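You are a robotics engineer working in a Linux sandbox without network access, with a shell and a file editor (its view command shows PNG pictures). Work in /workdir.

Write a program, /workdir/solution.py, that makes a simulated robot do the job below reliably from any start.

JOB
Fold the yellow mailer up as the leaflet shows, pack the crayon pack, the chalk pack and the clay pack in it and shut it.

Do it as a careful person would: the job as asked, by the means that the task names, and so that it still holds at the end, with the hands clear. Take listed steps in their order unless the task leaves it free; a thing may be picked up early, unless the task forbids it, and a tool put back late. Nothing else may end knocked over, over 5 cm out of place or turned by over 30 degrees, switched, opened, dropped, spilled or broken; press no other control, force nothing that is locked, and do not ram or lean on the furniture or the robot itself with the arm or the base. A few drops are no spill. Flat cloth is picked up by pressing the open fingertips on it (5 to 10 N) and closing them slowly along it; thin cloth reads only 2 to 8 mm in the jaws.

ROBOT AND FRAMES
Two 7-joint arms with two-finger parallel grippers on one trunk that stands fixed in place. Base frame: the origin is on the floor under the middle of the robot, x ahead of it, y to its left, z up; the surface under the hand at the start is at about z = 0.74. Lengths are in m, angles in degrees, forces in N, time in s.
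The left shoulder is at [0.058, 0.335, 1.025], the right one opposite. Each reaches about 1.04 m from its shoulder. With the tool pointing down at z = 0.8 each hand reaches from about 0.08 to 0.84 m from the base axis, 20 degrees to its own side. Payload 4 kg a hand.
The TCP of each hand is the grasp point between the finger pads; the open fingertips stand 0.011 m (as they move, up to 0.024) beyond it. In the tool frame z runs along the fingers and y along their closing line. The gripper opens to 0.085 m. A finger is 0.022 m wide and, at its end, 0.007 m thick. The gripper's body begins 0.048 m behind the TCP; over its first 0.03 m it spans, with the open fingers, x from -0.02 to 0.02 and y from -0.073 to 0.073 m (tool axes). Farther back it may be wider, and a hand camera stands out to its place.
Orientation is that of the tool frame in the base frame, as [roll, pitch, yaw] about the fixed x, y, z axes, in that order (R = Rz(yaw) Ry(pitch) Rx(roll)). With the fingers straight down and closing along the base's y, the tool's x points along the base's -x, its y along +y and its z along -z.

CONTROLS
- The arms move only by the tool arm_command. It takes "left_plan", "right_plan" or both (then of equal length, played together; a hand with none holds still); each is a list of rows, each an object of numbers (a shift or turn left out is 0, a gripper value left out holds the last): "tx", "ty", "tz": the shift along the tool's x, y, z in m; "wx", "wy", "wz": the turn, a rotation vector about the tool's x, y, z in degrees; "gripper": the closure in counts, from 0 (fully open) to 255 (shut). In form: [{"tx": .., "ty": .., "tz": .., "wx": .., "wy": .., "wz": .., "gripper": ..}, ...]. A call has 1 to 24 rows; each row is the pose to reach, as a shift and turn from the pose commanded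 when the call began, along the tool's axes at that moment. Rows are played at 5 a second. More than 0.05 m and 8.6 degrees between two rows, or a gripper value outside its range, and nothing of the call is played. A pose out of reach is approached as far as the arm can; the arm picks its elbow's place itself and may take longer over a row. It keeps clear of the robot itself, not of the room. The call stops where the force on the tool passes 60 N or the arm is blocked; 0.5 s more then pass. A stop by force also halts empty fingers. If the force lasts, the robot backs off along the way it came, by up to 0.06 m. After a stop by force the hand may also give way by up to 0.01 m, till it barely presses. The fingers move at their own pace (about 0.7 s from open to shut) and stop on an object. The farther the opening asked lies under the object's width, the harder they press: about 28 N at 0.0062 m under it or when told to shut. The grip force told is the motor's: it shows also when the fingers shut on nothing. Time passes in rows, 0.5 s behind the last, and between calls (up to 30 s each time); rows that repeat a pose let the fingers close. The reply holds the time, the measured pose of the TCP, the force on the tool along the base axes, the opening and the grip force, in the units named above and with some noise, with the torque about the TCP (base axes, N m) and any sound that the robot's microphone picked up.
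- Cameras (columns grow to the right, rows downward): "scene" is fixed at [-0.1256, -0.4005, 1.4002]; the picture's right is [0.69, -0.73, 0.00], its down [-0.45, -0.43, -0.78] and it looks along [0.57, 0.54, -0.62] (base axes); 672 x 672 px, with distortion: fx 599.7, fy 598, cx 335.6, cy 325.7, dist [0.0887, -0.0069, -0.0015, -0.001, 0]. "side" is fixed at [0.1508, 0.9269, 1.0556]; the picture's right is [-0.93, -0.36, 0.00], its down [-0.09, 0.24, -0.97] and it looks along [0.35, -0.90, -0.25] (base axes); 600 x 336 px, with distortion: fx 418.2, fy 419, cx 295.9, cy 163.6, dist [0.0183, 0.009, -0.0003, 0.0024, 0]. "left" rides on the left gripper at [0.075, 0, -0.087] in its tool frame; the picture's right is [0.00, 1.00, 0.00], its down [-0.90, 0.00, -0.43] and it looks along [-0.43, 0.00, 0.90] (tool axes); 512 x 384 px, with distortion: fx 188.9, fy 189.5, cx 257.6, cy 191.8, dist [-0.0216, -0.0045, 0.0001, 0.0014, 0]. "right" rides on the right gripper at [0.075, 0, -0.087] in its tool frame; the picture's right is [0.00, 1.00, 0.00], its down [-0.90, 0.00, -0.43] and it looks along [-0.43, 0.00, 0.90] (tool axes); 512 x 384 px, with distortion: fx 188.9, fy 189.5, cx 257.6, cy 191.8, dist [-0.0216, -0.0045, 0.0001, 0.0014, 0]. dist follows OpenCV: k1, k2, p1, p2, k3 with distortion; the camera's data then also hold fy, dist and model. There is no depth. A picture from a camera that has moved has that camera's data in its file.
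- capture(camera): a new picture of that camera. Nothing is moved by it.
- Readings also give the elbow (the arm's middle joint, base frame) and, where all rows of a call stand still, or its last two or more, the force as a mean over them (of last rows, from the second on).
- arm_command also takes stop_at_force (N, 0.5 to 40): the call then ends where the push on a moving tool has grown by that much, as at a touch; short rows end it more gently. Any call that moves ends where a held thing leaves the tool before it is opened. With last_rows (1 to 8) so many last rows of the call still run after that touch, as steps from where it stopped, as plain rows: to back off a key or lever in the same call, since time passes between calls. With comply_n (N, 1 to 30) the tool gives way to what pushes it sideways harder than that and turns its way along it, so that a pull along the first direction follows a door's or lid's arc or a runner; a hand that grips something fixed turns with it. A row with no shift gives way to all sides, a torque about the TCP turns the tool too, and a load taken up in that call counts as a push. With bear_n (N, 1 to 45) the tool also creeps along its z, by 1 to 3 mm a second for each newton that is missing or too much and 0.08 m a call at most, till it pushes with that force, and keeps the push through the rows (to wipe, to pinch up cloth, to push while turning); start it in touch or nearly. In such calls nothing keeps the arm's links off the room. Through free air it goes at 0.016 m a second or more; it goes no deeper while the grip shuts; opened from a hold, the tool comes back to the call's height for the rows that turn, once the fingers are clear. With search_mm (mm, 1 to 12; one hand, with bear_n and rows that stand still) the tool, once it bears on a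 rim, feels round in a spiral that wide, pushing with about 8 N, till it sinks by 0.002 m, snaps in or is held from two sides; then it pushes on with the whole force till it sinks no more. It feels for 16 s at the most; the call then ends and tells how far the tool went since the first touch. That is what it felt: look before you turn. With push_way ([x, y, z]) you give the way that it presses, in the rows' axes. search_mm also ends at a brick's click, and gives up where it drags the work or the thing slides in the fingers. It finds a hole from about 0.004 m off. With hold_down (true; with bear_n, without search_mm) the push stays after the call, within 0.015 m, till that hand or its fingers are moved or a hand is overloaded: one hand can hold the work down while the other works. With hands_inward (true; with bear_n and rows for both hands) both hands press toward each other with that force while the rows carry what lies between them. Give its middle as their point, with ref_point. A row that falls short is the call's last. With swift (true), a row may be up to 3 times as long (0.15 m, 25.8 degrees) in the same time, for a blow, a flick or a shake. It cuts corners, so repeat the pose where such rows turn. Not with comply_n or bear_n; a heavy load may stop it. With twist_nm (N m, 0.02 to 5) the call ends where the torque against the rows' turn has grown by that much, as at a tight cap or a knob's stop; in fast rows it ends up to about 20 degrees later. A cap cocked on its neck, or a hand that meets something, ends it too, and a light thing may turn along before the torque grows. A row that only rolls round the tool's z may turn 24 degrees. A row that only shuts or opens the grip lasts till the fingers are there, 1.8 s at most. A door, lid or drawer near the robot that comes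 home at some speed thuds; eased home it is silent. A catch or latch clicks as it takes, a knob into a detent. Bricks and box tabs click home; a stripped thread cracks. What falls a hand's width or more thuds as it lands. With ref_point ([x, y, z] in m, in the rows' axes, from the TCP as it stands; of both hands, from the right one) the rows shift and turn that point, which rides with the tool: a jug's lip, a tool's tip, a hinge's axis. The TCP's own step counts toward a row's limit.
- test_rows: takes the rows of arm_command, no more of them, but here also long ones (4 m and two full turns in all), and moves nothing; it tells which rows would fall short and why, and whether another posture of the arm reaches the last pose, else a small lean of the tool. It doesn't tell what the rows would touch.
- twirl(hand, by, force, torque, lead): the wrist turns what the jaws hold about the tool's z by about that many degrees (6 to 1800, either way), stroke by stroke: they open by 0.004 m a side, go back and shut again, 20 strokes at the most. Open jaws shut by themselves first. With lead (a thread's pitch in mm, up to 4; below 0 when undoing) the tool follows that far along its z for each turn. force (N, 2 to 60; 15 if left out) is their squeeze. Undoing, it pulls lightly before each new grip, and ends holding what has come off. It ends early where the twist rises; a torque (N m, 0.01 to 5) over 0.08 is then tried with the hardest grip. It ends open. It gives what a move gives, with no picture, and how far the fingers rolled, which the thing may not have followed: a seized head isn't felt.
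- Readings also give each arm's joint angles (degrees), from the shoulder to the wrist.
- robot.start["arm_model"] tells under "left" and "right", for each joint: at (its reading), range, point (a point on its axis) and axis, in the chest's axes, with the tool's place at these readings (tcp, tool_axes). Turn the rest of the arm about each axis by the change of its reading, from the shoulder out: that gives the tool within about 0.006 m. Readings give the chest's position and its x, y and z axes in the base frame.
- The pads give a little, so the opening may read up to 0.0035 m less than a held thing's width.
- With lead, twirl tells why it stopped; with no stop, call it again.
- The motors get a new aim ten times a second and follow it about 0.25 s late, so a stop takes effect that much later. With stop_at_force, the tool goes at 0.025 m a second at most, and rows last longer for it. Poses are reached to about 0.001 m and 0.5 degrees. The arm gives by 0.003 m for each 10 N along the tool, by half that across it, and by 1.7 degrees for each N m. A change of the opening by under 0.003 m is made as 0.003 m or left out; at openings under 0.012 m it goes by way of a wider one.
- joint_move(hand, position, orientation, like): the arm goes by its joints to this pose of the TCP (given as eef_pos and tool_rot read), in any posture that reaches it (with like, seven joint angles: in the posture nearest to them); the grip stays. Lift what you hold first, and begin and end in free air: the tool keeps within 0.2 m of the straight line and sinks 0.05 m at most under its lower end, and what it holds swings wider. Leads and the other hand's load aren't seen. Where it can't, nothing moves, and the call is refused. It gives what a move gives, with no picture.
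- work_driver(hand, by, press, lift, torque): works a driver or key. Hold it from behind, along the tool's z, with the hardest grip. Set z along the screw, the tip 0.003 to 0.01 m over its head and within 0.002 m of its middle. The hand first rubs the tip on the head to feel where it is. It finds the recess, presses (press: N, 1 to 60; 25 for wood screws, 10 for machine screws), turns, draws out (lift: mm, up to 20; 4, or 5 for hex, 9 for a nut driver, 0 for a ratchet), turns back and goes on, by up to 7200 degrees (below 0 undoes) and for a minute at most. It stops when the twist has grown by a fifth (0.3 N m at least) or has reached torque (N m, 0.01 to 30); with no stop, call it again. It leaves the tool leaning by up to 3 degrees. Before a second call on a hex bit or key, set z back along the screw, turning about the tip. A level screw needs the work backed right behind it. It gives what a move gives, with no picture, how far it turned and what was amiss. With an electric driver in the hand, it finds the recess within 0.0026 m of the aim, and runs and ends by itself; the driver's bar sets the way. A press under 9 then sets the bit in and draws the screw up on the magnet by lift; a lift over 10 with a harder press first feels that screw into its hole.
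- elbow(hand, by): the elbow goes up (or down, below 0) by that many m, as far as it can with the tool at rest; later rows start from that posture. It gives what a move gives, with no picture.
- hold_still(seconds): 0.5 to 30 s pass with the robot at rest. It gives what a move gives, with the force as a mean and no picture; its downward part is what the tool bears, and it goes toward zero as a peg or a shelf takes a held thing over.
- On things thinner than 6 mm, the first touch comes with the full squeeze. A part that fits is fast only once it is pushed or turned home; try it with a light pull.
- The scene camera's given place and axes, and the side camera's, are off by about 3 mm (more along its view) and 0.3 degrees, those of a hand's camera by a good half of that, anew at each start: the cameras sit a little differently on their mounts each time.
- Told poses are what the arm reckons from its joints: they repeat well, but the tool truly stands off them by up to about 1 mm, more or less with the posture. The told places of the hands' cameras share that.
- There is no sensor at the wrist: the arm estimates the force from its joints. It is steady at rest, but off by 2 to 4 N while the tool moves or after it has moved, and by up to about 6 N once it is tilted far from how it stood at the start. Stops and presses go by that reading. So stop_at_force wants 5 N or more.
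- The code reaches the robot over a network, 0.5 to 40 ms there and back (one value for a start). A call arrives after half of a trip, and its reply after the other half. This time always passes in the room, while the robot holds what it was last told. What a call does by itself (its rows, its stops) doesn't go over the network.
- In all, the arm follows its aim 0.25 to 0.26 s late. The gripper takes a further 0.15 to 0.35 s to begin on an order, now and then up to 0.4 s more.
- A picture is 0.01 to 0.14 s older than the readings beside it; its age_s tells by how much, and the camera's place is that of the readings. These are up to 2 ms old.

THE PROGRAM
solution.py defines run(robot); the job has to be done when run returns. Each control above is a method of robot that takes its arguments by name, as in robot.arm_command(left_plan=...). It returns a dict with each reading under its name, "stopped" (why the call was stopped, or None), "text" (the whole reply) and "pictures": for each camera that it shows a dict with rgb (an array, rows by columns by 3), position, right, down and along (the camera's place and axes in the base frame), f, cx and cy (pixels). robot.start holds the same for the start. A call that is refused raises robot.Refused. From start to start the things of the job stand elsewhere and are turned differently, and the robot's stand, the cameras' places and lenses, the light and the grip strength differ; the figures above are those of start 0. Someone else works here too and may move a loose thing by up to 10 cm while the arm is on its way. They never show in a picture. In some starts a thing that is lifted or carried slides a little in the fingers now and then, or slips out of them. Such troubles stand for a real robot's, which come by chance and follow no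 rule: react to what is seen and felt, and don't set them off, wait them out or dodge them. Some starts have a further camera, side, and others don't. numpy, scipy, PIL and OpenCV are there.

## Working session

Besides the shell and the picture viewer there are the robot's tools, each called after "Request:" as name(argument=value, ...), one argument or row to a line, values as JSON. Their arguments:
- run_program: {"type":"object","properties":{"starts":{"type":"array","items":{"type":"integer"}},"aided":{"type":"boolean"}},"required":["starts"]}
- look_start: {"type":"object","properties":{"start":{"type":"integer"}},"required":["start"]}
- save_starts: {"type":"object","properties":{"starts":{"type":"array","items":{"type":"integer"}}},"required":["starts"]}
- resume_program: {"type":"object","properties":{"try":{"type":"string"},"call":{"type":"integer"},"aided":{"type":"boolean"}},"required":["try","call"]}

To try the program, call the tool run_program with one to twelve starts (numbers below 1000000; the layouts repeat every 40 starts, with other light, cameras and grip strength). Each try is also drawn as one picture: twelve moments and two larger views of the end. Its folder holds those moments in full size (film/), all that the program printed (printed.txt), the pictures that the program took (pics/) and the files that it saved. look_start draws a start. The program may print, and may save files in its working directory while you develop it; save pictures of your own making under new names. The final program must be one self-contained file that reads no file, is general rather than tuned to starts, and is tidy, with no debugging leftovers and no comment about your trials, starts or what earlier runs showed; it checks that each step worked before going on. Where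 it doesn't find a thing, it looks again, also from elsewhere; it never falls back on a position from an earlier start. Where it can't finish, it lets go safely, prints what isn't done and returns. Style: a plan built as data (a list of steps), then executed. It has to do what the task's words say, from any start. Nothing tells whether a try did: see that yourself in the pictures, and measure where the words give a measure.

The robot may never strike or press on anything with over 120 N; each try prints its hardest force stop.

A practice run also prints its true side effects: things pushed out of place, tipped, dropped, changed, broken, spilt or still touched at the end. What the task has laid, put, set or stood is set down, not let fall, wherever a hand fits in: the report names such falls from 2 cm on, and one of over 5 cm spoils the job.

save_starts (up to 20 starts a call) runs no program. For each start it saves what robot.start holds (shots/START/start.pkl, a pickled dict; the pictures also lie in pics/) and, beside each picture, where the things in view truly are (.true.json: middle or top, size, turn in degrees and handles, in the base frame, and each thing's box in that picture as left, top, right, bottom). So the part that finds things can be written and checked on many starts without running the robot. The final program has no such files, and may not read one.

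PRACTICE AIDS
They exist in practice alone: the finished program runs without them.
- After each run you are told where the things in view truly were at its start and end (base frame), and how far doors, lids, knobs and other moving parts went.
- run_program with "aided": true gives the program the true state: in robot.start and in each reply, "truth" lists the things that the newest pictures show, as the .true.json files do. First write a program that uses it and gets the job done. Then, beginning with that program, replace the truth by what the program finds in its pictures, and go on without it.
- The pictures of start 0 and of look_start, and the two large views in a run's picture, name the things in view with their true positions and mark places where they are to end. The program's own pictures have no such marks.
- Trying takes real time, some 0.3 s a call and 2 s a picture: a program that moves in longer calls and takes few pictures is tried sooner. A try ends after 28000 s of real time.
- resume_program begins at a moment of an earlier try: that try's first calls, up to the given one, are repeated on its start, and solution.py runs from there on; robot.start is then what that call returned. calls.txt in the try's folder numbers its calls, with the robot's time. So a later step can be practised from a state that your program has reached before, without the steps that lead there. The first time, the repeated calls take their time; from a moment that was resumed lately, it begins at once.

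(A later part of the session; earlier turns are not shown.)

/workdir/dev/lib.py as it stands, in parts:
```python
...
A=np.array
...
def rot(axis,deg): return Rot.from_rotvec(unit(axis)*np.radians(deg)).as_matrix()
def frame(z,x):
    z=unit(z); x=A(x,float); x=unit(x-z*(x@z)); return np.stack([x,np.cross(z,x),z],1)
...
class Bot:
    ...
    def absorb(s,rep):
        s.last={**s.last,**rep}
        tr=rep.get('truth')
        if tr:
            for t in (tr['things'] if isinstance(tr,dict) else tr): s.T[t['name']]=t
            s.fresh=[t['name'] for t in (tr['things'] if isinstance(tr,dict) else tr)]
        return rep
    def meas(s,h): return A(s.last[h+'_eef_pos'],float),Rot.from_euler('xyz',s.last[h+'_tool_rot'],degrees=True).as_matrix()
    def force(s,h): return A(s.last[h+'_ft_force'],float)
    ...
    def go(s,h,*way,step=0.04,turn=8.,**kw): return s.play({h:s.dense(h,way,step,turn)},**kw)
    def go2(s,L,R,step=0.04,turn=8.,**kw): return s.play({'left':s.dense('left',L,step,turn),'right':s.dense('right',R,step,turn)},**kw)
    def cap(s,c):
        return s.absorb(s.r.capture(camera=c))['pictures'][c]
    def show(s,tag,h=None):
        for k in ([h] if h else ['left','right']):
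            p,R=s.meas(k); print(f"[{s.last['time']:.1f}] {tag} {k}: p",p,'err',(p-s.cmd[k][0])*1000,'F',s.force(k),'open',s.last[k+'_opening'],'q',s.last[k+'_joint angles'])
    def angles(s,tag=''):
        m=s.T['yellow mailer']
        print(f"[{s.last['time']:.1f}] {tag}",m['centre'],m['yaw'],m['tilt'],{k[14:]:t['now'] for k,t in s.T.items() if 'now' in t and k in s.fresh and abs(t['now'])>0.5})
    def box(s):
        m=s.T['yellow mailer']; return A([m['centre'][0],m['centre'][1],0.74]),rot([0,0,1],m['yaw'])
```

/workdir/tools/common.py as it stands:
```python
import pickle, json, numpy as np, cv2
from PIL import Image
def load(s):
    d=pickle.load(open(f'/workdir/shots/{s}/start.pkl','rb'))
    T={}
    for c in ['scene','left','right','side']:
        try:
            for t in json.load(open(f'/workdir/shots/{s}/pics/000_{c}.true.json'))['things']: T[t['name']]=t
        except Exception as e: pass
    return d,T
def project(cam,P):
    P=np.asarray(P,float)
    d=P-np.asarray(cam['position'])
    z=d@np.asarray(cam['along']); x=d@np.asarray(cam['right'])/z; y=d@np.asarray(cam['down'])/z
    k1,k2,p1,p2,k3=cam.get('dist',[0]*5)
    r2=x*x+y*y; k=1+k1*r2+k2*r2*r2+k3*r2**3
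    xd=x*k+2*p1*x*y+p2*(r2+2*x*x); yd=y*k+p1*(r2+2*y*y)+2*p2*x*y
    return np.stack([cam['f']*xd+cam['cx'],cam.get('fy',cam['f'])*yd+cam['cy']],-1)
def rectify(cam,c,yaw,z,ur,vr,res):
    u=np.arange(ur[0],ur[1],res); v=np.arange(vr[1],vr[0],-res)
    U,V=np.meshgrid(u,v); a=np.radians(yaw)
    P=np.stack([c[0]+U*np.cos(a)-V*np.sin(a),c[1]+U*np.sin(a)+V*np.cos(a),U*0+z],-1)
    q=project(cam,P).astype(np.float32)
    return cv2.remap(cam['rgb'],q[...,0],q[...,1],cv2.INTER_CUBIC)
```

Request:
run_program(
  starts=[3],
  aided=true,
)

```text
start 3: the program ran to its end; ended at 19 s after 20 calls; force stops 0; side effects: kit box is still touched; picture: runs/003_start3/film.png
truly, at the start (base frame, m): yellow mailer middle [0.324, 0.184, 0.741], turned -85.0 degrees; crayon pack middle [0.308, -0.169, 0.753], turned -67.0 degrees; yellow mailer inside top [0.328, 0.184, 0.743], turned -85.0 degrees; chalk pack middle [0.383, -0.143, 0.753], turned -76.0 degrees; clay pack middle [0.459, -0.117, 0.753], turned -68.0 degrees; yellow mailer left lid wing middle [0.47, 0.3, 0.741], turned to 0.0 degrees (shut 90.0, open 0.0); yellow mailer lid middle [0.479, 0.197, 0.741], turned to -0.0 degrees (shut 90.0, open 0.0); yellow mailer left back ear middle [0.391, 0.301, 0.741], turned to 0.0 degrees (shut 90.0, open 0.0); yellow mailer tuck flap middle [0.552, 0.204, 0.741], turned to -0.0 degrees (shut 90.0, open 0.0); yellow mailer back wall middle [0.403, 0.191, 0.741], turned to -0.0 degrees (shut 90.0, open 0.0); yellow mailer left outer wall middle [0.314, 0.306, 0.741], turned to -0.0 degrees (shut 90.0, open 0.0); yellow mailer right lid wing middle [0.488, 0.094, 0.741], turned to 0.0 degrees (shut 90.0, open 0.0); green plug middle [0.477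, -0.327, 0.746], turned -90.0 degrees; yellow mailer left wall top middle [0.311, 0.339, 0.741], turned to -0.0 degrees (shut 90.0, open 0.0); yellow mailer right back ear middle [0.411, 0.08, 0.741], turned to 0.0 degrees (shut 90.0, open 0.0); art goods tray middle [0.383, -0.143, 0.747], turned -71.0 degrees
truly, at the end (base frame, m): yellow mailer middle [0.324, 0.184, 0.741], turned -85.0 degrees; crayon pack middle [0.308, -0.169, 0.753], turned -67.0 degrees; yellow mailer inside top [0.328, 0.184, 0.743], turned -85.0 degrees; chalk pack middle [0.383, -0.143, 0.753], turned -76.0 degrees; clay pack middle [0.459, -0.117, 0.753], turned -68.0 degrees; yellow mailer front wall middle [0.246, 0.177, 0.741], turned to 0.0 degrees (shut 90.0, open 0.0); yellow mailer back wall middle [0.403, 0.191, 0.741], turned to 0.0 degrees (shut 90.0, open 0.0); yellow mailer right outer wall middle [0.335, 0.061, 0.741], turned to 0.0 degrees (shut 90.0, open 0.0); yellow mailer left outer wall middle [0.314, 0.306, 0.741], turned to 0.0 degrees (shut 90.0, open 0.0); yellow mailer right front ear middle [0.257, 0.066, 0.741], turned to 0.0 degrees (shut 90.0, open 0.0); yellow mailer left front ear middle [0.238, 0.288, 0.741], turned to 0.0 degrees (shut 90.0, open 0.0); yellow mailer right back ear middle [0.411, 0.08, 0.741], turned to 0.0 degrees (shut 90.0, open 0.0); yellow mailer left back ear middle [0.391, 0.301, 0.742], turned to 0.0 degrees (shut 90.0, open 0.0); yellow mailer lid middle [0.479, 0.197, 0.741], turned to -0.0 degrees (shut 90.0, open 0.0); yellow mailer right wall top middle [0.338, 0.028, 0.741], turned to -0.0 degrees (shut 90.0, open 0.0); yellow mailer left wall top middle [0.311, 0.339, 0.741], turned to -0.0 degrees (shut 90.0, open 0.0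)
truly, parts that move: yellow mailer left lid wing turns from 90 (shut) to 0 (open) degrees: 0 at the start, 0 to 0 on the way, 0 at the end; yellow mailer lid turns from 90 (shut) to 0 (open) degrees: -0 at the start, -0 to -0 on the way, -0 at the end; yellow mailer left back ear turns from 90 (shut) to 0 (open) degrees: 0 at the start, 0 to 0 on the way, 0 at the end; yellow mailer tuck flap turns from 90 (shut) to 0 (open) degrees: -0 at the start, -0 to -0 on the way, -0 at the end; yellow mailer back wall turns from 90 (shut) to 0 (open) degrees: -0 at the start, -0 to -0 on the way, 0 at the end; yellow mailer left outer wall turns from 90 (shut) to 0 (open) degrees: -0 at the start, -0 to -0 on the way, 0 at the end; yellow mailer right lid wing turns from 90 (shut) to 0 (open) degrees: 0 at the start, 0 to 0 on the way, 0 at the end; yellow mailer left wall top turns from 90 (shut) to 0 (open) degrees: -0 at the start, -0 to -0 on the way, -0 at the end
341, 0.325, 1.439]
right_eef_pos: [0.4997, -0.2136, 1.037]
right_tool_rot: [-180.0, 0.1, -180.0]
right_ft_force: [0.7, 0.0, 0.1]
right_ft_torque: [0.06, -0.01, 0.31]
right_opening: 0.0852
right_gripper_force: 0.0
right_joint angles: [-18.3, 29.8, -54.4, 81.3, 24.2, 81.1, 144.0]
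right_elbow: [0.252, -0.4021, 1.393]
left joints allow a turn about the tool's z of: [120.0, -230.0]
chest position: [-0.0001, 0.0001, 1.0248]
chest axes: [[1.0, 0.0, 0.0], [0.0, 1.0, 0.0], [0.0, 0.0, 1.0]] [] ['stopped', 'text', 'time', 'left_eef_pos', 'left_tool_rot', 'left_ft_force', 'left_ft_torque', 'left_opening', 'left_gripper_force', 'left_joint angles', 'left_elbow', 'right_eef_pos', 'right_tool_rot', 'right_ft_force', 'right_ft_torque', 'right_opening', 'right_gripper_force', 'right_joint angles', 'right_elbow', "left joints allow a turn about the tool's z of", 'chest position', 'chest axes', 'truth', 'pictures'] 2.3773255348205566
[9.0] closed left: p [0.3246 0.1844 0.8893] err [ 0.6  0.4 -0.7] F [ 1.3 -4.   0.4] open 0.0 q [-20.4, 26.5, -64.9, 124.3, 32.8, 48.7, 110.0]
[9.0] closed right: p [ 0.4997 -0.2136  1.037 ] err [0. 0. 0.] F [0.7 0.4 0.7] open 0.0852 q [-18.3, 29.8, -54.4, 81.3, 24.2, 81.1, 144.0]
[10.2] above left: p [0.3238 0.1834 0.7796] err [-0.2 -0.6 -0.4] F [-0.9 -0.6 -0.3] open 0.0 q [-1.5, 38.1, -42.1, 131.9, 56.1, 30.1, 89.1]
[11.4] z30 left: p [0.3238 0.184  0.7699] err [-0.2  0.  -0.1] F [-2.  -0.2  0. ] open 0.0 q [0.1, 39.0, -39.6, 132.4, 58.8, 28.3, 86.7]
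[12.5] z29 left: p [0.3241 0.1841 0.7685] err [ 0.1  0.1 -0.5] F [-1.8 -0.2 -0.1] open 0.0 q [0.3, 39.2, -39.3, 132.4, 59.2, 28.1, 86.4]
[13.6] z28 left: p [0.3241 0.1841 0.7677] err [ 0.1  0.1 -0.3] F [-1.2  0.3 -0.6] open 0.0 q [0.5, 39.3, -39.1, 132.5, 59.5, 27.9, 86.1]
[14.7] z27 left: p [0.3242 0.184  0.7667] err [ 0.2  0.  -0.3] F [-0.2  0.1  0.3] open 0.0 q [0.7, 39.4, -38.9, 132.5, 59.7, 27.7, 85.9]
[15.8] z26 left: p [0.3242 0.184  0.7666] err [0.2 0.  0.6] F [-0.6  0.2  2.5] open 0.0 q [0.7, 39.4, -38.8, 132.5, 59.7, 27.7, 85.9]
[16.9] z25 left: p [0.3242 0.184  0.7666] err [0.2 0.  1.6] F [-0.9  0.5  5.6] open 0.0 q [0.8, 39.4, -38.8, 132.5, 59.8, 27.7, 85.8]
[18.1] z24 left: p [0.3242 0.184  0.7665] err [0.2 0.  2.5] F [-1.2  0.9  8.4] open 0.0 q [0.8, 39.4, -38.7, 132.5, 59.9, 27.6, 85.7]
[19.2] z23 left: p [0.3242 0.184  0.7665] err [0.2 0.  3.5] F [-1.5  0.9 11.6] open 0.0 q [0.9, 39.4, -38.7, 132.6, 59.9, 27.6, 85.6]
[19.2]  [0.324, 0.184, 0.741] -85.0 0 {}
taken 29.155142545700073
```

```bash
cd /workdir; ls runs/003_start3 runs/003_start3/pics runs/003_start3/film; head -c 900 runs/003_start3/printed.txt; cat runs/003_start3/calls.txt | head -30 | cut -c1-200; python3 -c "
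from PIL import Image; import glob
f=sorted(glob.glob('runs/003_start3/pics/*left.png')); print(f)
ims=[Image.open(x) for x in f]
W=Image.new('RGB',(1536,1152))
for i,k in enumerate([-5,-4,-3,-2]): 
    im=ims[k]
    if k<-2: im=im.rotate(180)
    W.paste(im.resize((768,576),Image.LANCZOS),(i%2*768,i//2*576))
W.save('v/a.png')"
```

```text
runs/003_start3:
calls.txt
film
film.png
pics
printed.txt
solution.py

runs/003_start3/film:
00_0s.png
01_0s.png
02_6s.png
03_6s.png
04_11s.png
05_11s.png
06_17s.png
07_17s.png
08_19s.png
09_19s.png
10_19s.png
11_19s.png

runs/003_start3/pics:
000_left.json
000_left.png
000_right.json
000_right.png
000_scene.json
000_scene.png
000_side.json
000_side.png
002_left.json
002_left.png
004_left.json
004_left.png
007_left.json
007_left.png
009_left.json
009_left.png
021_left.json
021_left.png
022_side.json
022_side.png
023_scene.json
023_scene.png
<class 'list'> [{'name': 'yellow mailer', 'centre': [0.324, 0.184, 0.741], 'size': [0.186, 0.098, 0.003], 'yaw': -85.0, 'tilt': 0, 'foot_top_z': [0.74, 0.743]}, {'name': 'crayon pack', 'centre': [0.308, -0.169, 0.753], 'size': [0.078, 0.042, 0.017], 'yaw': -67.0, 'tilt': 0, 'foot_top_z': [0.745, 0.762]}, {'name': 
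['Refused', 'start']
time: 3.0
left_eef_pos: [0.5202, 0.1997, 0.9904]
left_tool_rot: [179.8, 48.5, 179.7]
left_ft_force: [1.3, 0.2, -1.2]
left_ft_torque: [-0.06, 0.2, -0.24]
left_opening: 0.0852
left_gripper_force: 0.0
left_joint angles: [8.1, 10.5, -24.3, 131.5, 102.4, 27.3, 57.1]
left_elbow: [0.1341, 0.325, 1.439]
right_eef_pos: [0.4997, -0.2136, 1.037]
right_tool_rot: [-180.0, 0.1, -180.0]
right_ft_force: [0.7, 0.0, 0.1]
right_ft_torque: [0.06, -0.01, 0.31]
right_opening: 0.0852
right_gripper_force: 0.0
right_joint angles: [-18.3, 29.8, -54.4, 81.3, 24.2, 81.1, 144.0]
right_1 3.0 s arm_command
2 3.0 s capture
3 4.1 s arm_command
4 4.1 s capture
5 6.2 s arm_command
6 6.2 s capture
7 9.0 s arm_command
8 9.0 s capture
9 10.2 s arm_command
10 11.4 s arm_command
11 12.5 s arm_command
12 13.6 s arm_command
13 14.7 s arm_command
14 15.8 s arm_command
15 16.9 s arm_command
16 18.1 s arm_command
17 19.2 s arm_command
18 19.2 s capture
19 19.2 s capture
20 19.2 s capture
['runs/003_start3/pics/000_left.png', 'runs/003_start3/pics/002_left.png', 'runs/003_start3/pics/004_left.png', 'runs/003_start3/pics/007_left.png', 'runs/003_start3/pics/009_left.png', 'runs/003_start3/pics/021_left.png']
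```

View /workdir/v/a.png

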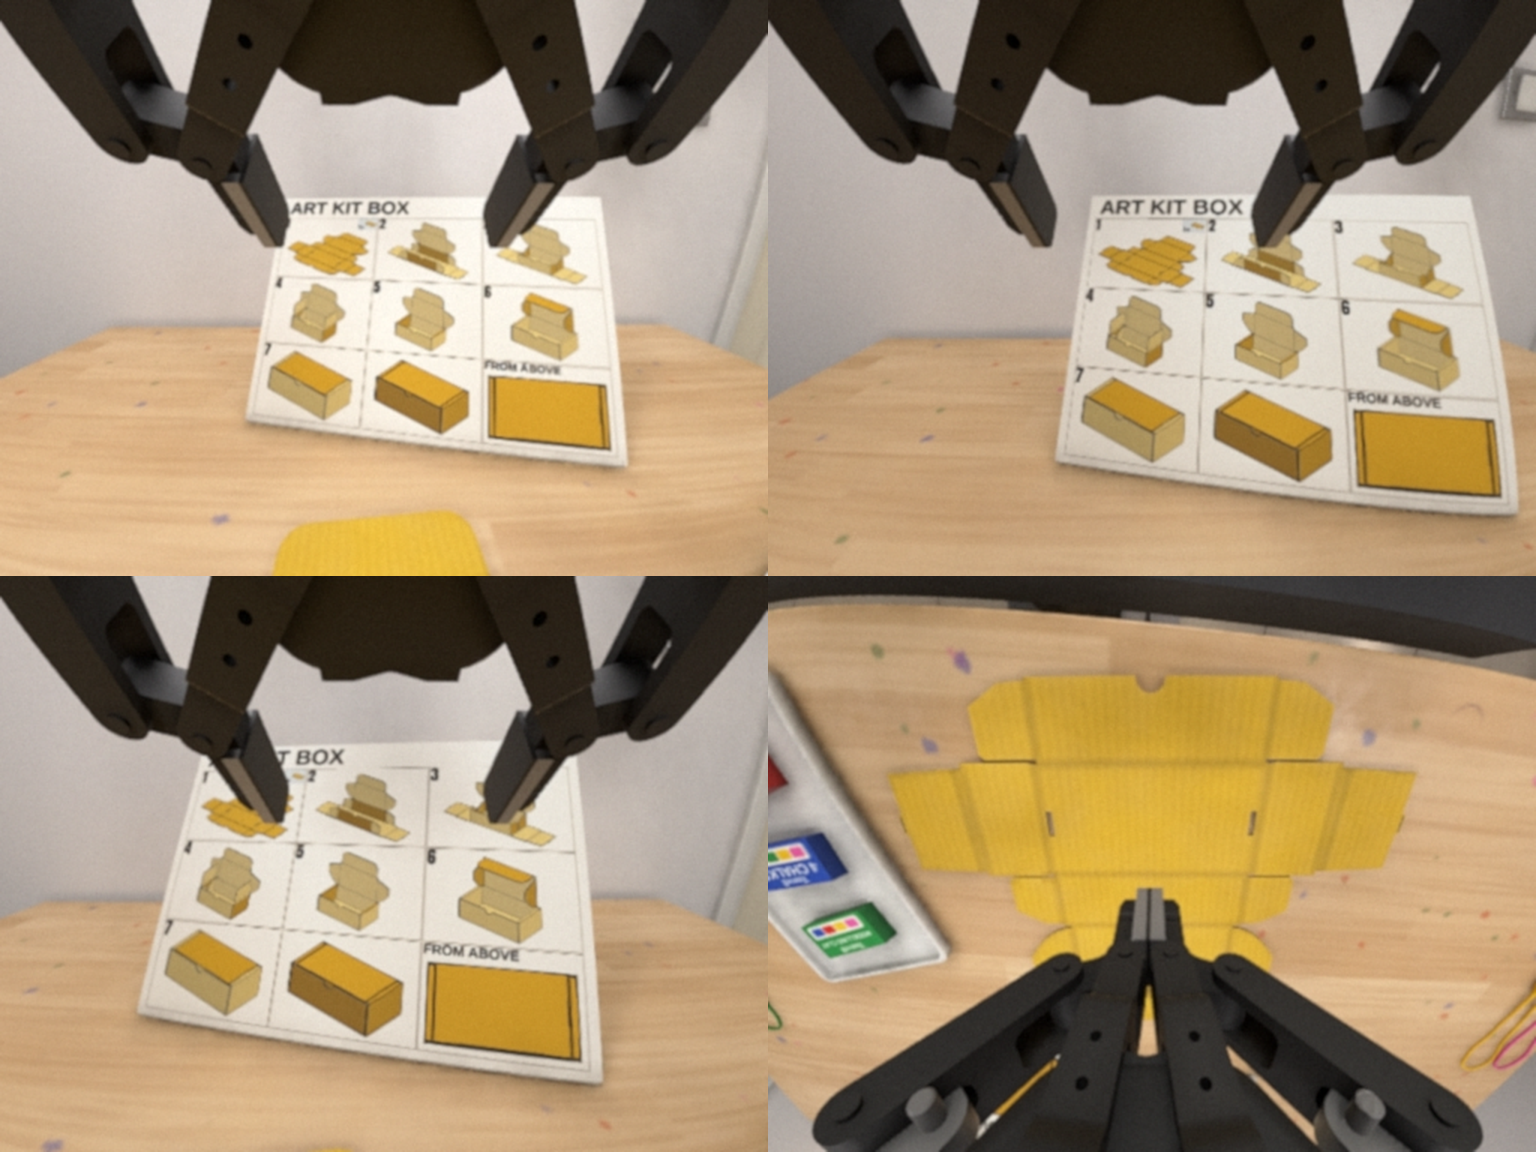

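View /workdir/runs/003_start3/film.png

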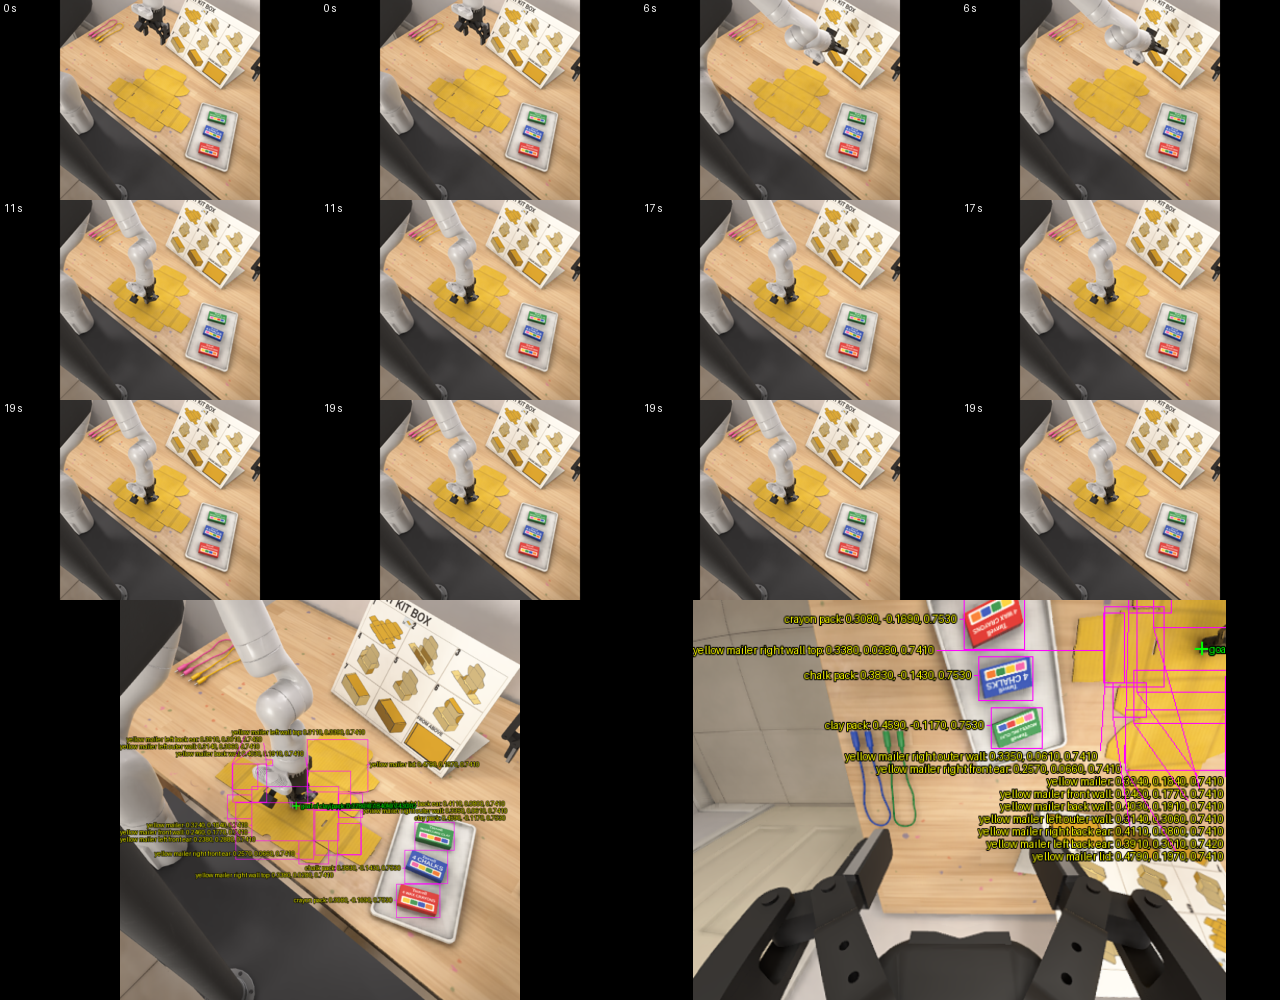

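```bash
cd /workdir; cat > tools/grip.py <<'EOF'
import sys; sys.path.insert(0,'tools')
from common import *
from scipy.spatial.transform import Rotation as Rot
best=[]
for s in range(40):
    d,T=load(s)
    for h in ['left','right']:
        p=np.array(d[h+'_eef_pos']); R=Rot.from_euler('xyz',d[h+'_tool_rot'],degrees=True).as_matrix()
        for c in ['scene','side']:
            cam=d['pictures'][c]; w=R.T@(cam['position']-(p-R[:,2]*0.1)); dist=np.linalg.norm(w); w/=dist
            q=project(cam,[p-R[:,2]*0.2,p+R[:,2]*0.02]); H,W=cam['rgb'].shape[:2]
            if (q>5).all() and (q[:,0]<W-30).all() and (q[:,1]<H).all(): best.append((s,h,c,w,cam['f']/dist,cam,p,R))
ims=[]
for ax,other in [(1,0),(0,1)]:
    L=sorted(best,key=lambda b:-abs(b[3][ax])-b[4]/20000)[:3]
    for s,h,c,w,f,cam,p,R in L:
        print(s,h,c,w.round(2),f)
        a=np.arange(-0.125,0.125,0.0005); z=np.arange(-0.27,0.04,0.0005)
        Aa,Z=np.meshgrid(a,z); P=p+Aa[...,None]*R[:,other]+Z[...,None]*R[:,2]
        q=project(cam,P).astype(np.float32); im=cv2.remap(cam['rgb'],q[...,0],q[...,1],cv2.INTER_CUBIC)
        im=(255*(im/255.)**0.6).astype(np.uint8)
        for k in range(-100,101,50): cv2.line(im,(250+2*k,0),(250+2*k,620),(255,0,0),1)
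        for k in range(-250,1,50): cv2.line(im,(0,540+2*k),(500,540+2*k),(255,0,0),1); cv2.putText(im,str(k),(0,540+2*k),0,.4,(0,0,255))
        ims.append(im)
Image.fromarray(np.vstack([np.hstack(ims[:3]),np.hstack(ims[3:])])).save('v/a.png')
EOF
python3 tools/grip.py
```

```text
30 left scene [ 0.1  -0.97 -0.22] 569.2326075860425
27 left side [ 0.12 -0.97 -0.22] 249.15310535700937
9 left side [ 0.26  0.95 -0.15] 437.32887584111506
27 left scene [-0.75  0.48 -0.45] 1213.4728331519773
13 left scene [-0.71  0.21 -0.67] 980.897244845094
4 left scene [ 0.71  0.4  -0.58] 860.3416099540633
```

View /workdir/v/a.png

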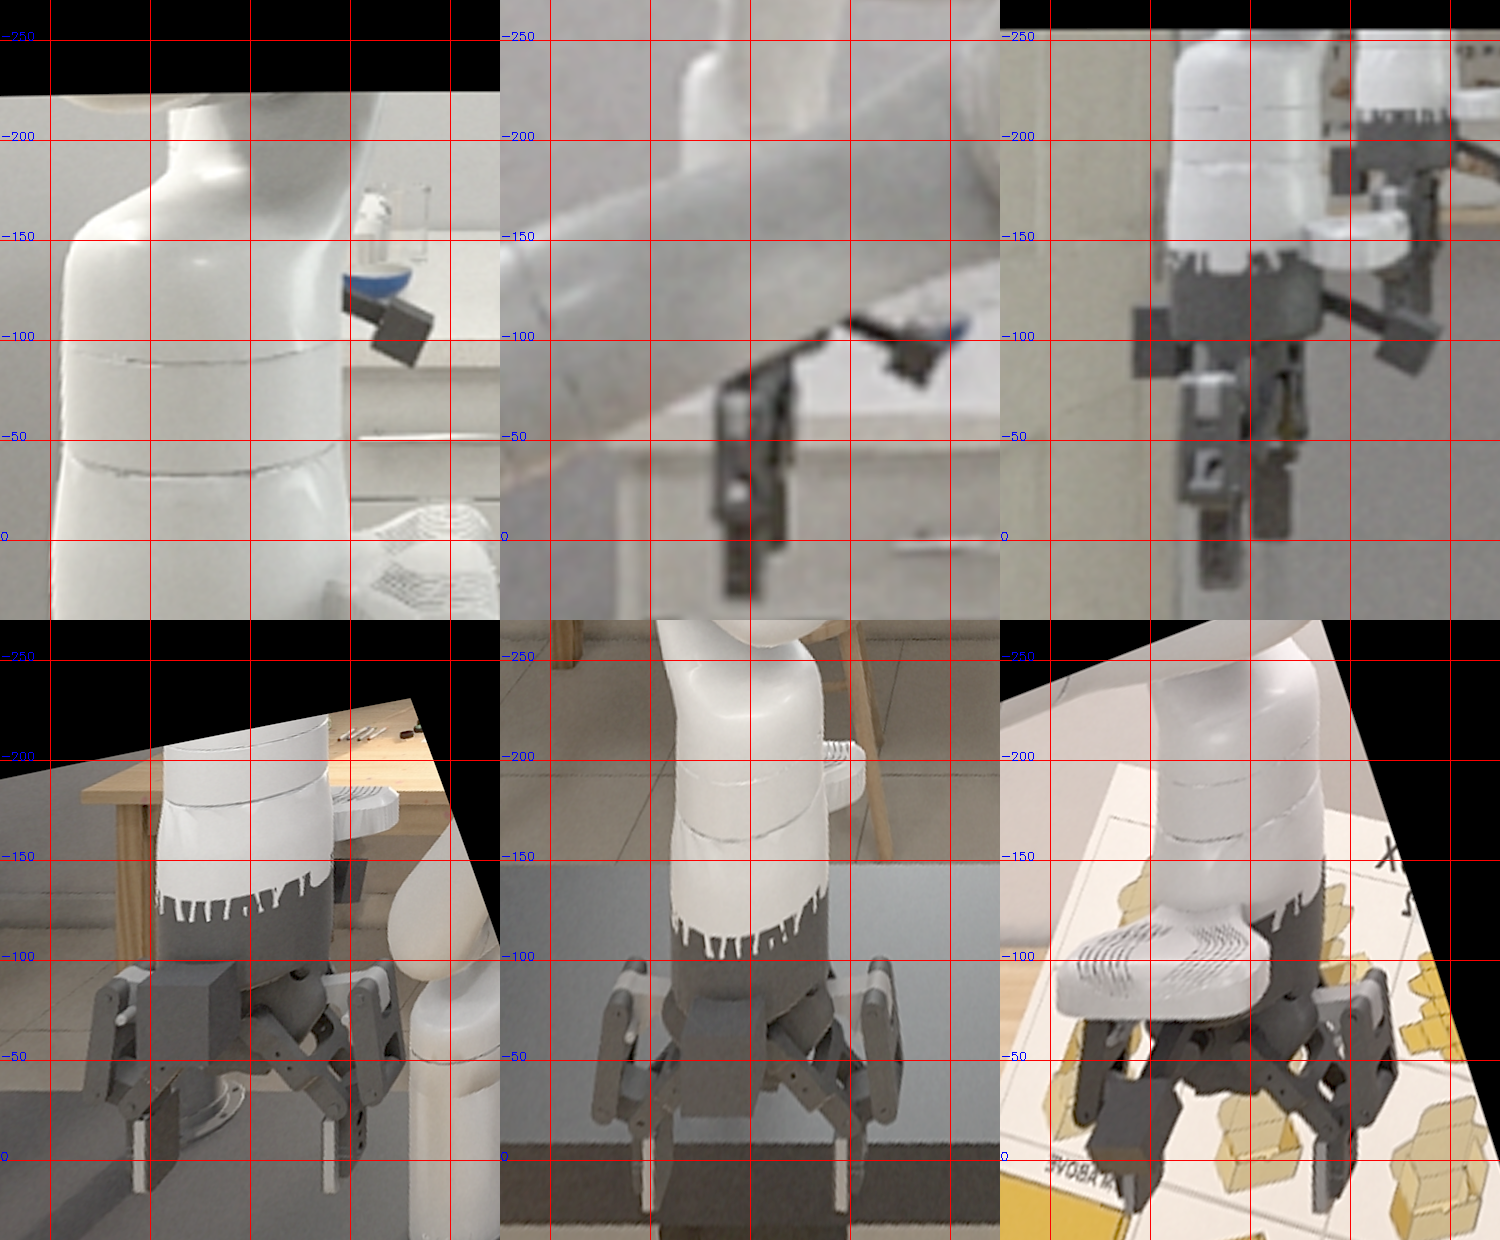

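```bash
cd /workdir
cat >> dev/lib.py <<'EOF'
def support(R,d,half=(11,7)):
    """offset (mm) from the tip's middle to the tip's farthest point along d"""
    d=A(d,float); o=np.zeros(3)
    for k in (0,1):
        c=R[:,k]@d
        if abs(c)>1e-3: o+=np.sign(c)*half[k]*R[:,k]
    return o
class Loc:
    def __init__(s,o,B): s.o=o; s.B=B
    def tip(s,p,R,g=None,reach=24): return (s.o+s.B@(A(p,float)-R[:,2]*reach)/1000,s.B@R,g)
    def low(s,p,R,g=None):
        p=A(p,float); return s.tip(p-[0,0,support(R,[0,0,-1])[2]],R,g)
def lean(u=0,v=0,spin=0):
    """local tool frame: wrist leans toward +u by u deg and toward +v by v deg; spin 0: camera toward -v; spin 90: camera toward +u"""
    return rot([0,1,0],u)@rot([1,0,0],-v)@rot([0,0,1],spin)@frame([0,0,-1],[0,-1,0])
EOF
cat > dev/e2.py <<'EOF'
def run(robot):
    b=Bot(robot); L=Loc(*b.box())
    Rl=lean(-30); Rr=lean(0)
    b.go2([L.low([-75,0,60],Rl,255)],[L.low([150,-125,120],Rr,255)])
    b.go('left',L.low([-75,0,8],Rl)); b.go('left',L.low([-75,0,0],Rl),L.low([-75,0,0],Rl),step=0.004); b.show('hold','left')
    b.go('right',L.low([70,-124,30],Rr)); b.show('above','right'); b.cap('right'); b.cap('scene'); b.angles()
    for z in (2,0.5,-0.5,0.6):
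        b.go('right',*[L.low([70,-124,z],Rr)]*3); b.show(f'z{z}','right')
    for v in (-120,-119,-118):
        b.go('right',*[L.low([70,v,0.6],Rr)]*3); b.show(f'v{v}','right'); 
    def at(th,r): 
        t=np.radians(th); return L.low([70,-49-r*np.cos(t)-11,0.6+r*np.sin(t)],Rr)
    for th,r in [(5,58),(10,58),(20,57.5),(30,57)]:
        b.go('right',at(th,r),at(th,r),step=0.003); b.show(f'th{th}','right'); b.angles()
    b.cap('side')
    for th in [45,60,75,90,105]:
        b.go('right',at(30,55),at(40,50),*[at(t,45) for t in range(45,th+1,5)]); b.show(f'th{th}','right');b.angles('held')
        b.go('right',*[at(t,45) for t in range(th,44,-10)],at(20,50)); b.angles('released'); b.absorb(robot.hold_still(seconds=3)); b.angles('later')
EOF
cat dev/lib.py dev/e2.py > solution.py
```

```text
(no output)
```

Request:
run_program(
  starts=[3],
  aided=true,
)

```text
start 3: the program ran to its end; ended at 56 s after 33 calls; force stops 0; side effects: kit box is still touched; picture: runs/004_start3/film.png
truly, at the start (base frame, m): yellow mailer middle [0.324, 0.184, 0.741], turned -85.0 degrees; crayon pack middle [0.308, -0.169, 0.753], turned -67.0 degrees; yellow mailer inside top [0.328, 0.184, 0.743], turned -85.0 degrees; chalk pack middle [0.383, -0.143, 0.753], turned -76.0 degrees; clay pack middle [0.459, -0.117, 0.753], turned -68.0 degrees; yellow mailer left lid wing middle [0.47, 0.3, 0.741], turned to 0.0 degrees (shut 90.0, open 0.0); yellow mailer lid middle [0.479, 0.197, 0.741], turned to -0.0 degrees (shut 90.0, open 0.0); yellow mailer left back ear middle [0.391, 0.301, 0.741], turned to 0.0 degrees (shut 90.0, open 0.0); yellow mailer tuck flap middle [0.552, 0.204, 0.741], turned to -0.0 degrees (shut 90.0, open 0.0);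 yellow mailer back wall middle [0.403, 0.191, 0.741], turned to -0.0 degrees (shut 90.0, open 0.0); yellow mailer left outer wall middle [0.314, 0.306, 0.741], turned to -0.0 degrees (shut 90.0, open 0.0); yellow mailer right lid wing middle [0.488, 0.094, 0.741], turned to 0.0 degrees (shut 90.0, open 0.0); green plug middle [0.477, -0.327, 0.746], turned -90.0 degrees; yellow mailer left wall top middle [0.311, 0.339, 0.741], turned to -0.0 degrees (shut 90.0, open 0.0); yellow mailer right back ear middle [0.411, 0.08, 0.741], turned to 0.0 degrees (shut 90.0, open 0.0); art goods tray middle [0.383, -0.143, 0.747], turned -71.0 degrees
truly, at the end (base frame, m): yellow mailer middle [0.324, 0.184, 0.741], turned -85.0 degrees; crayon pack middle [0.308, -0.169, 0.753], turned -67.0 degrees; yellow mailer inside top [0.328, 0.184, 0.743], turned -85.0 degrees; chalk pack middle [0.383, -0.143, 0.753], turned -76.0 degrees; clay pack middle [0.459, -0.117, 0.753], turned -68.0 degrees; yellow mailer left outer wall middle [0.314, 0.306, 0.741], turned to 0.0 degrees (shut 90.0, open 0.0); yellow mailer right front ear middle [0.257, 0.066, 0.742], turned to -0.0 degrees (shut 90.0, open 0.0); yellow mailer left wall top middle [0.311, 0.339, 0.741], turned to -0.0 degrees (shut 90.0, open 0.0); yellow mailer left front ear middle [0.238, 0.288, 0.742], turned to 0.0 degrees (shut 90.0, open 0.0); yellow mailer left back ear middle [0.391, 0.301, 0.742], turned to 0.0 degrees (shut 90.0, open 0.0); yellow mailer front wall middle [0.246, 0.177, 0.741], turned to 0.0 degrees (shut 90.0, open 0.0); yellow mailer left inner wall middle [0.308, 0.371, 0.741], turned to 0.0 degrees (shut 90.0, open 0.0); yellow mailer back wall middle [0.403, 0.191, 0.741], turned to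 -0.0 degrees (shut 90.0, open 0.0); yellow mailer right outer wall middle [0.335, 0.061, 0.741], turned to -0.0 degrees (shut 90.0, open 0.0); yellow mailer right wall top middle [0.338, 0.028, 0.741], turned to -0.0 degrees (shut 90.0, open 0.0); yellow mailer left lid wing middle [0.47, 0.3, 0.741], turned to 0.0 degrees (shut 90.0, open 0.0)
truly, parts that move: yellow mailer left lid wing turns from 90 (shut) to 0 (open) degrees: 0 at the start, 0 to 0 on the way, 0 at the end; yellow mailer lid turns from 90 (shut) to 0 (open) degrees: -0 at the start, -0 to -0 on the way, -0 at the end; yellow mailer left back ear turns from 90 (shut) to 0 (open) degrees: 0 at the start, 0 to 0 on the way, 0 at the end; yellow mailer tuck flap turns from 90 (shut) to 0 (open) degrees: -0 at the start, -0 to -0 on the way, -0 at the end; yellow mailer back wall turns from 90 (shut) to 0 (open) degrees: -0 at the start, -0 to -0 on the way, -0 at the end; yellow mailer left outer wall turns from 90 (shut) to 0 (open) degrees: -0 at the start, -0 to -0 on the way, 0 at the end; yellow mailer right lid wing turns from 90 (shut) to 0 (open) degrees: 0 at the start, 0 to 0 on the way, 0 at the end; yellow mailer left wall top turns from 90 (shut) to 0 (open) degrees: -0 at the start, -0 to -0 on the way, -0 at the end
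[13.3] v-119 right: p [0.2109 0.1038 0.7648] err [-0.6537 -0.0948  0.2   ] F [ 0.6 -1.9  0.5] open 0.0 q [47.2, 49.5, -37.3, 102.5, 42.4, 43.1, 77.8]
[14.4] v-118 right: p [0.2122 0.1036 0.7648] err [-0.3499 -0.382   0.2   ] F [ 0.3 -1.8  0.8] open 0.0 q [47.0, 49.5, -37.3, 102.5, 42.4, 43.1, 78.0]
[15.5] th5 right: p [0.2124 0.1034 0.7695] err [-0.3698 -0.6012 -0.155 ] F [-0.1 -2.  -0.4] open 0.0 q [46.8, 49.0, -37.7, 102.4, 42.0, 43.7, 78.3]
[15.5]  [0.324, 0.184, 0.741] -85.0 0 {}
[16.6] th10 right: p [0.2129 0.1033 0.7747] err [-0.5277 -0.7588  0.0284] F [-1.1 -1.8 -0.3] open 0.0 q [46.4, 48.6, -38.2, 102.2, 41.5, 44.4, 78.8]
[16.6]  [0.324, 0.184, 0.741] -85.0 0 {}
[18.1] th20 right: p [0.2164 0.1045 0.7842] err [-0.1025  0.1722 -0.0662] F [-0.1 -1.6 -0.9] open 0.0 q [45.6, 47.8, -39.1, 101.5, 40.7, 45.8, 79.9]
[18.1]  [0.324, 0.184, 0.741] -85.0 0 {}
[19.7] th30 right: p [0.221  0.1041 0.7931] err [-0.1536 -0.6347  0.    ] F [ 0.2 -1.3 -0.7] open 0.0 q [44.6, 47.2, -39.9, 100.9, 39.9, 47.1, 81.2]
[19.7]  [0.324, 0.184, 0.741] -85.0 0 {}
[20.8] th45 right: p [0.238  0.106  0.7971] err [-0.6305 -0.2637  0.6802] F [-1.  -1.   0.3] open 0.0 q [42.8, 47.6, -40.4, 99.2, 39.6, 48.6, 83.8]
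[20.8] held [0.324, 0.184, 0.741] -85.0 0 {}
[21.7] released [0.324, 0.184, 0.741] -85.0 0 {}
[25.2] later [0.324, 0.184, 0.741] -85.0 0 {}
[26.9] th60 right: p [0.2473 0.1067 0.8039] err [-0.6148 -0.376   0.3289] F [-0.9 -0.8 -1.2] open 0.0 q [41.6, 47.3, -41.0, 98.0, 39.0, 49.9, 85.4]
[26.9] held [0.324, 0.184, 0.741] -85.0 0 {}
[28.1] released [0.324, 0.184, 0.741] -85.0 0 {}
[31.6] later [0.324, 0.184, 0.741] -85.0 0 {}
[33.9] th75 right: p [0.2586 0.1077 0.8082] err [-0.1267 -0.3219  0.1333] F [-0.1 -1.7  0.1] open 0.0 q [40.5, 47.5, -41.3, 96.7, 38.7, 51.2, 87.1]
[33.9] held [0.324, 0.184, 0.741] -85.0 0 {}
[35.5] released [0.324, 0.184, 0.741] -85.0 0 {}
[39.1] later [0.324, 0.184, 0.741] -85.0 0 {}
[42.0] th90 right: p [0.2698 0.1086 0.8097] err [-0.5292 -0.437   0.1   ] F [-1.  -1.6  1.4] open 0.0 q [39.4, 47.9, -41.5, 95.4, 38.6, 52.0, 88.7]
[42.0] held [0.324, 0.184, 0.741] -85.0 0 {}
[43.7] released [0.324, 0.184, 0.741] -85.0 0 {}
[47.2] later [0.324, 0.184, 0.741] -85.0 0 {}
[50.7] th105 right: p [0.2817 0.1098 0.8075] err [-0.2318 -0.2521 -0.5667] F [ 0.1 -2.3  0.6] open 0.0 q [38.6, 48.7, -41.5, 94.1, 38.8, 52.6, 90.1]
[50.7] held [0.324, 0.184, 0.741] -85.0 0 {}
[52.8] released [0.324, 0.184, 0.741] -85.0 0 {}
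[56.3] later [0.324, 0.184, 0.741] -85.0 0 {}
```

```bash
cd /workdir; head -9 runs/004_start3/printed.txt | cut -c1-110; ls runs/004_start3/pics runs/004_start3/film| grep png | tr '\n' ' '; cat > tools/mont.py <<'EOF'
import sys, glob
from PIL import Image, ImageDraw
# mont.py cols width files...
cols=int(sys.argv[1]); w=int(sys.argv[2]); f=sys.argv[3:]
ims=[Image.open(x).convert('RGB') for x in f]
ims=[i.resize((w,int(i.height*w/i.width)),Image.LANCZOS) for i in ims]
rows=[ims[i:i+cols] for i in range(0,len(ims),cols)]
W=Image.new('RGB',(cols*w,sum(max(i.height for i in r) for r in rows))); y=0;k=0
for r in rows:
    for j,i in enumerate(r):
        W.paste(i,(j*w,y)); ImageDraw.Draw(W).text((j*w+2,y+2),f[k].split('/')[-1],fill=(255,0,0)); k+=1
    y+=max(i.height for i in r)
W.save('/workdir/v/a.png')
EOF
python3 tools/mont.py 2 600 $(ls runs/004_start3/pics/*.png | grep -v 000_)
```

```text
[5.1] hold left: p [0.3162 0.2708 0.7653] err [-0.2175  0.1311  1.0154] F [-0.4 -1.   2.9] open 0.0 q [-54.2, 
[6.5] above right: p [0.2064 0.1031 0.7939] err [-0.1728 -0.3591 -0.1   ] F [ 0.  -1.3 -0.4] open 0.0 q [46.2,
[6.5]  [0.324, 0.184, 0.741] -85.0 0 {}
[7.7] z2 right: p [0.2059 0.1029 0.7664] err [-0.6728 -0.5591  0.4   ] F [ 1.3 -1.2  0.1] open 0.0 q [47.6, 49
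[8.8] z0.5 right: p [0.2061 0.1031 0.7651] err [-0.4728 -0.3591  0.6   ] F [ 1.3 -1.2  0.2] open 0.0 q [47.7, 
[9.9] z-0.5 right: p [0.2061 0.103  0.7645] err [-0.4728 -0.4591  1.    ] F [ 1.1 -1.2  0.3] open 0.0 q [47.7,
[11.1] z0.6 right: p [0.2061 0.1032 0.7652] err [-0.4728 -0.2591  0.6   ] F [ 1.  -0.8  0. ] open 0.0 q [47.7,
[12.2] v-120 right: p [0.2101 0.103  0.765 ] err [-0.4575 -0.8077  0.4   ] F [ 1.  -1.2  0.5] open 0.0 q [47.2
[13.3] v-119 right: p [0.2109 0.1038 0.7648] err [-0.6537 -0.0948  0.2   ] F [ 0.6 -1.9  0.5] open 0.0 q [47.2
00_0s.png 01_5s.png 02_7s.png 03_12s.png 04_18s.png 05_25s.png 06_25s.png 07_32s.png 08_39s.png 09_47s.png 10_53s.png 11_56s.png 000_left.png 000_right.png 000_scene.png 000_side.png 006_right.png 007_scene.png 021_side.png 
```

View /workdir/v/a.png

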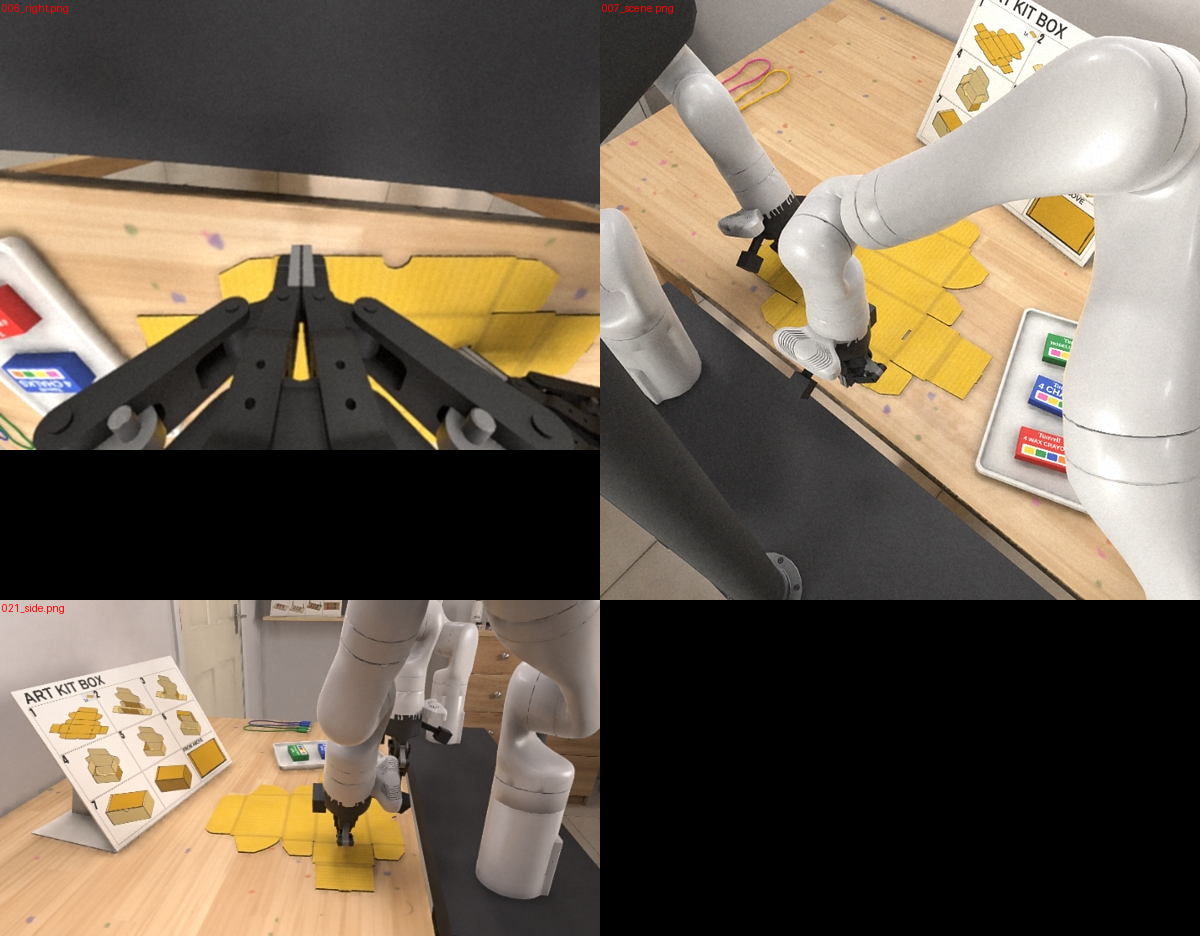

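```bash
cd /workdir; cat >> dev/lib.py <<'EOF'
def brief(b,L,h,tag):
    p,R=b.meas(h); t=L.B.T@(p+R[:,2]*0.024-L.o)*1000
    print(f"[{b.last['time']:.1f}] {tag} {h[0]} tip",t.round(1),'err',(L.B.T@(p-b.cmd[h][0])*1000).round(1),'F',(L.B.T@b.force(h)).round(1))
EOF
cat > dev/e2.py <<'EOF'
def run(robot):
    b=Bot(robot); L=Loc(*b.box())
    Rl=lean(-30); Rr=lean(0)
    b.go2([L.low([-75,0,60],Rl,255)],[L.low([150,-125,120],Rr,255)])
    b.go('left',L.low([-75,0,8],Rl)); b.go('left',L.low([-75,0,-3],Rl),L.low([-75,0,-3],Rl),step=0.004); brief(b,L,'left','hold')
    b.go('right',L.low([70,-124,30],Rr)); b.cap('scene')
    for z in (2,-2,0.3):
        b.go('right',*[L.low([70,-124,z],Rr)]*3); brief(b,L,'right',f'z{z}')
    for v in np.arange(-120,-110,1.):
        b.go('right',*[L.low([70,v,0.3],Rr)]*3); brief(b,L,'right',f'v{v}')
        if (L.B.T@b.force('right'))[1]<-3: break
    r0=-v-11-49
    def at(th,r): 
        t=np.radians(th); return L.low([70,-49-r*np.cos(t)-11,0.3+r*np.sin(t)],Rr)
    for th,r in [(5,r0),(10,r0),(20,r0-.5),(30,r0-1)]:
        b.go('right',at(th,r),at(th,r),step=0.003); brief(b,L,'right',f'th{th}'); b.angles()
    b.cap('side')
    for th in [45,60,75,90,105]:
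        b.go('right',at(30,53),at(40,50),*[at(t,45) for t in range(45,th+1,5)]); b.angles(f'held {th}')
        b.go('right',*[at(t,45) for t in range(th,44,-10)],at(20,50)); b.angles('released'); b.absorb(robot.hold_still(seconds=3)); b.angles('later')
EOF
cat dev/lib.py dev/e2.py > solution.py
```

```text
(no output)
```

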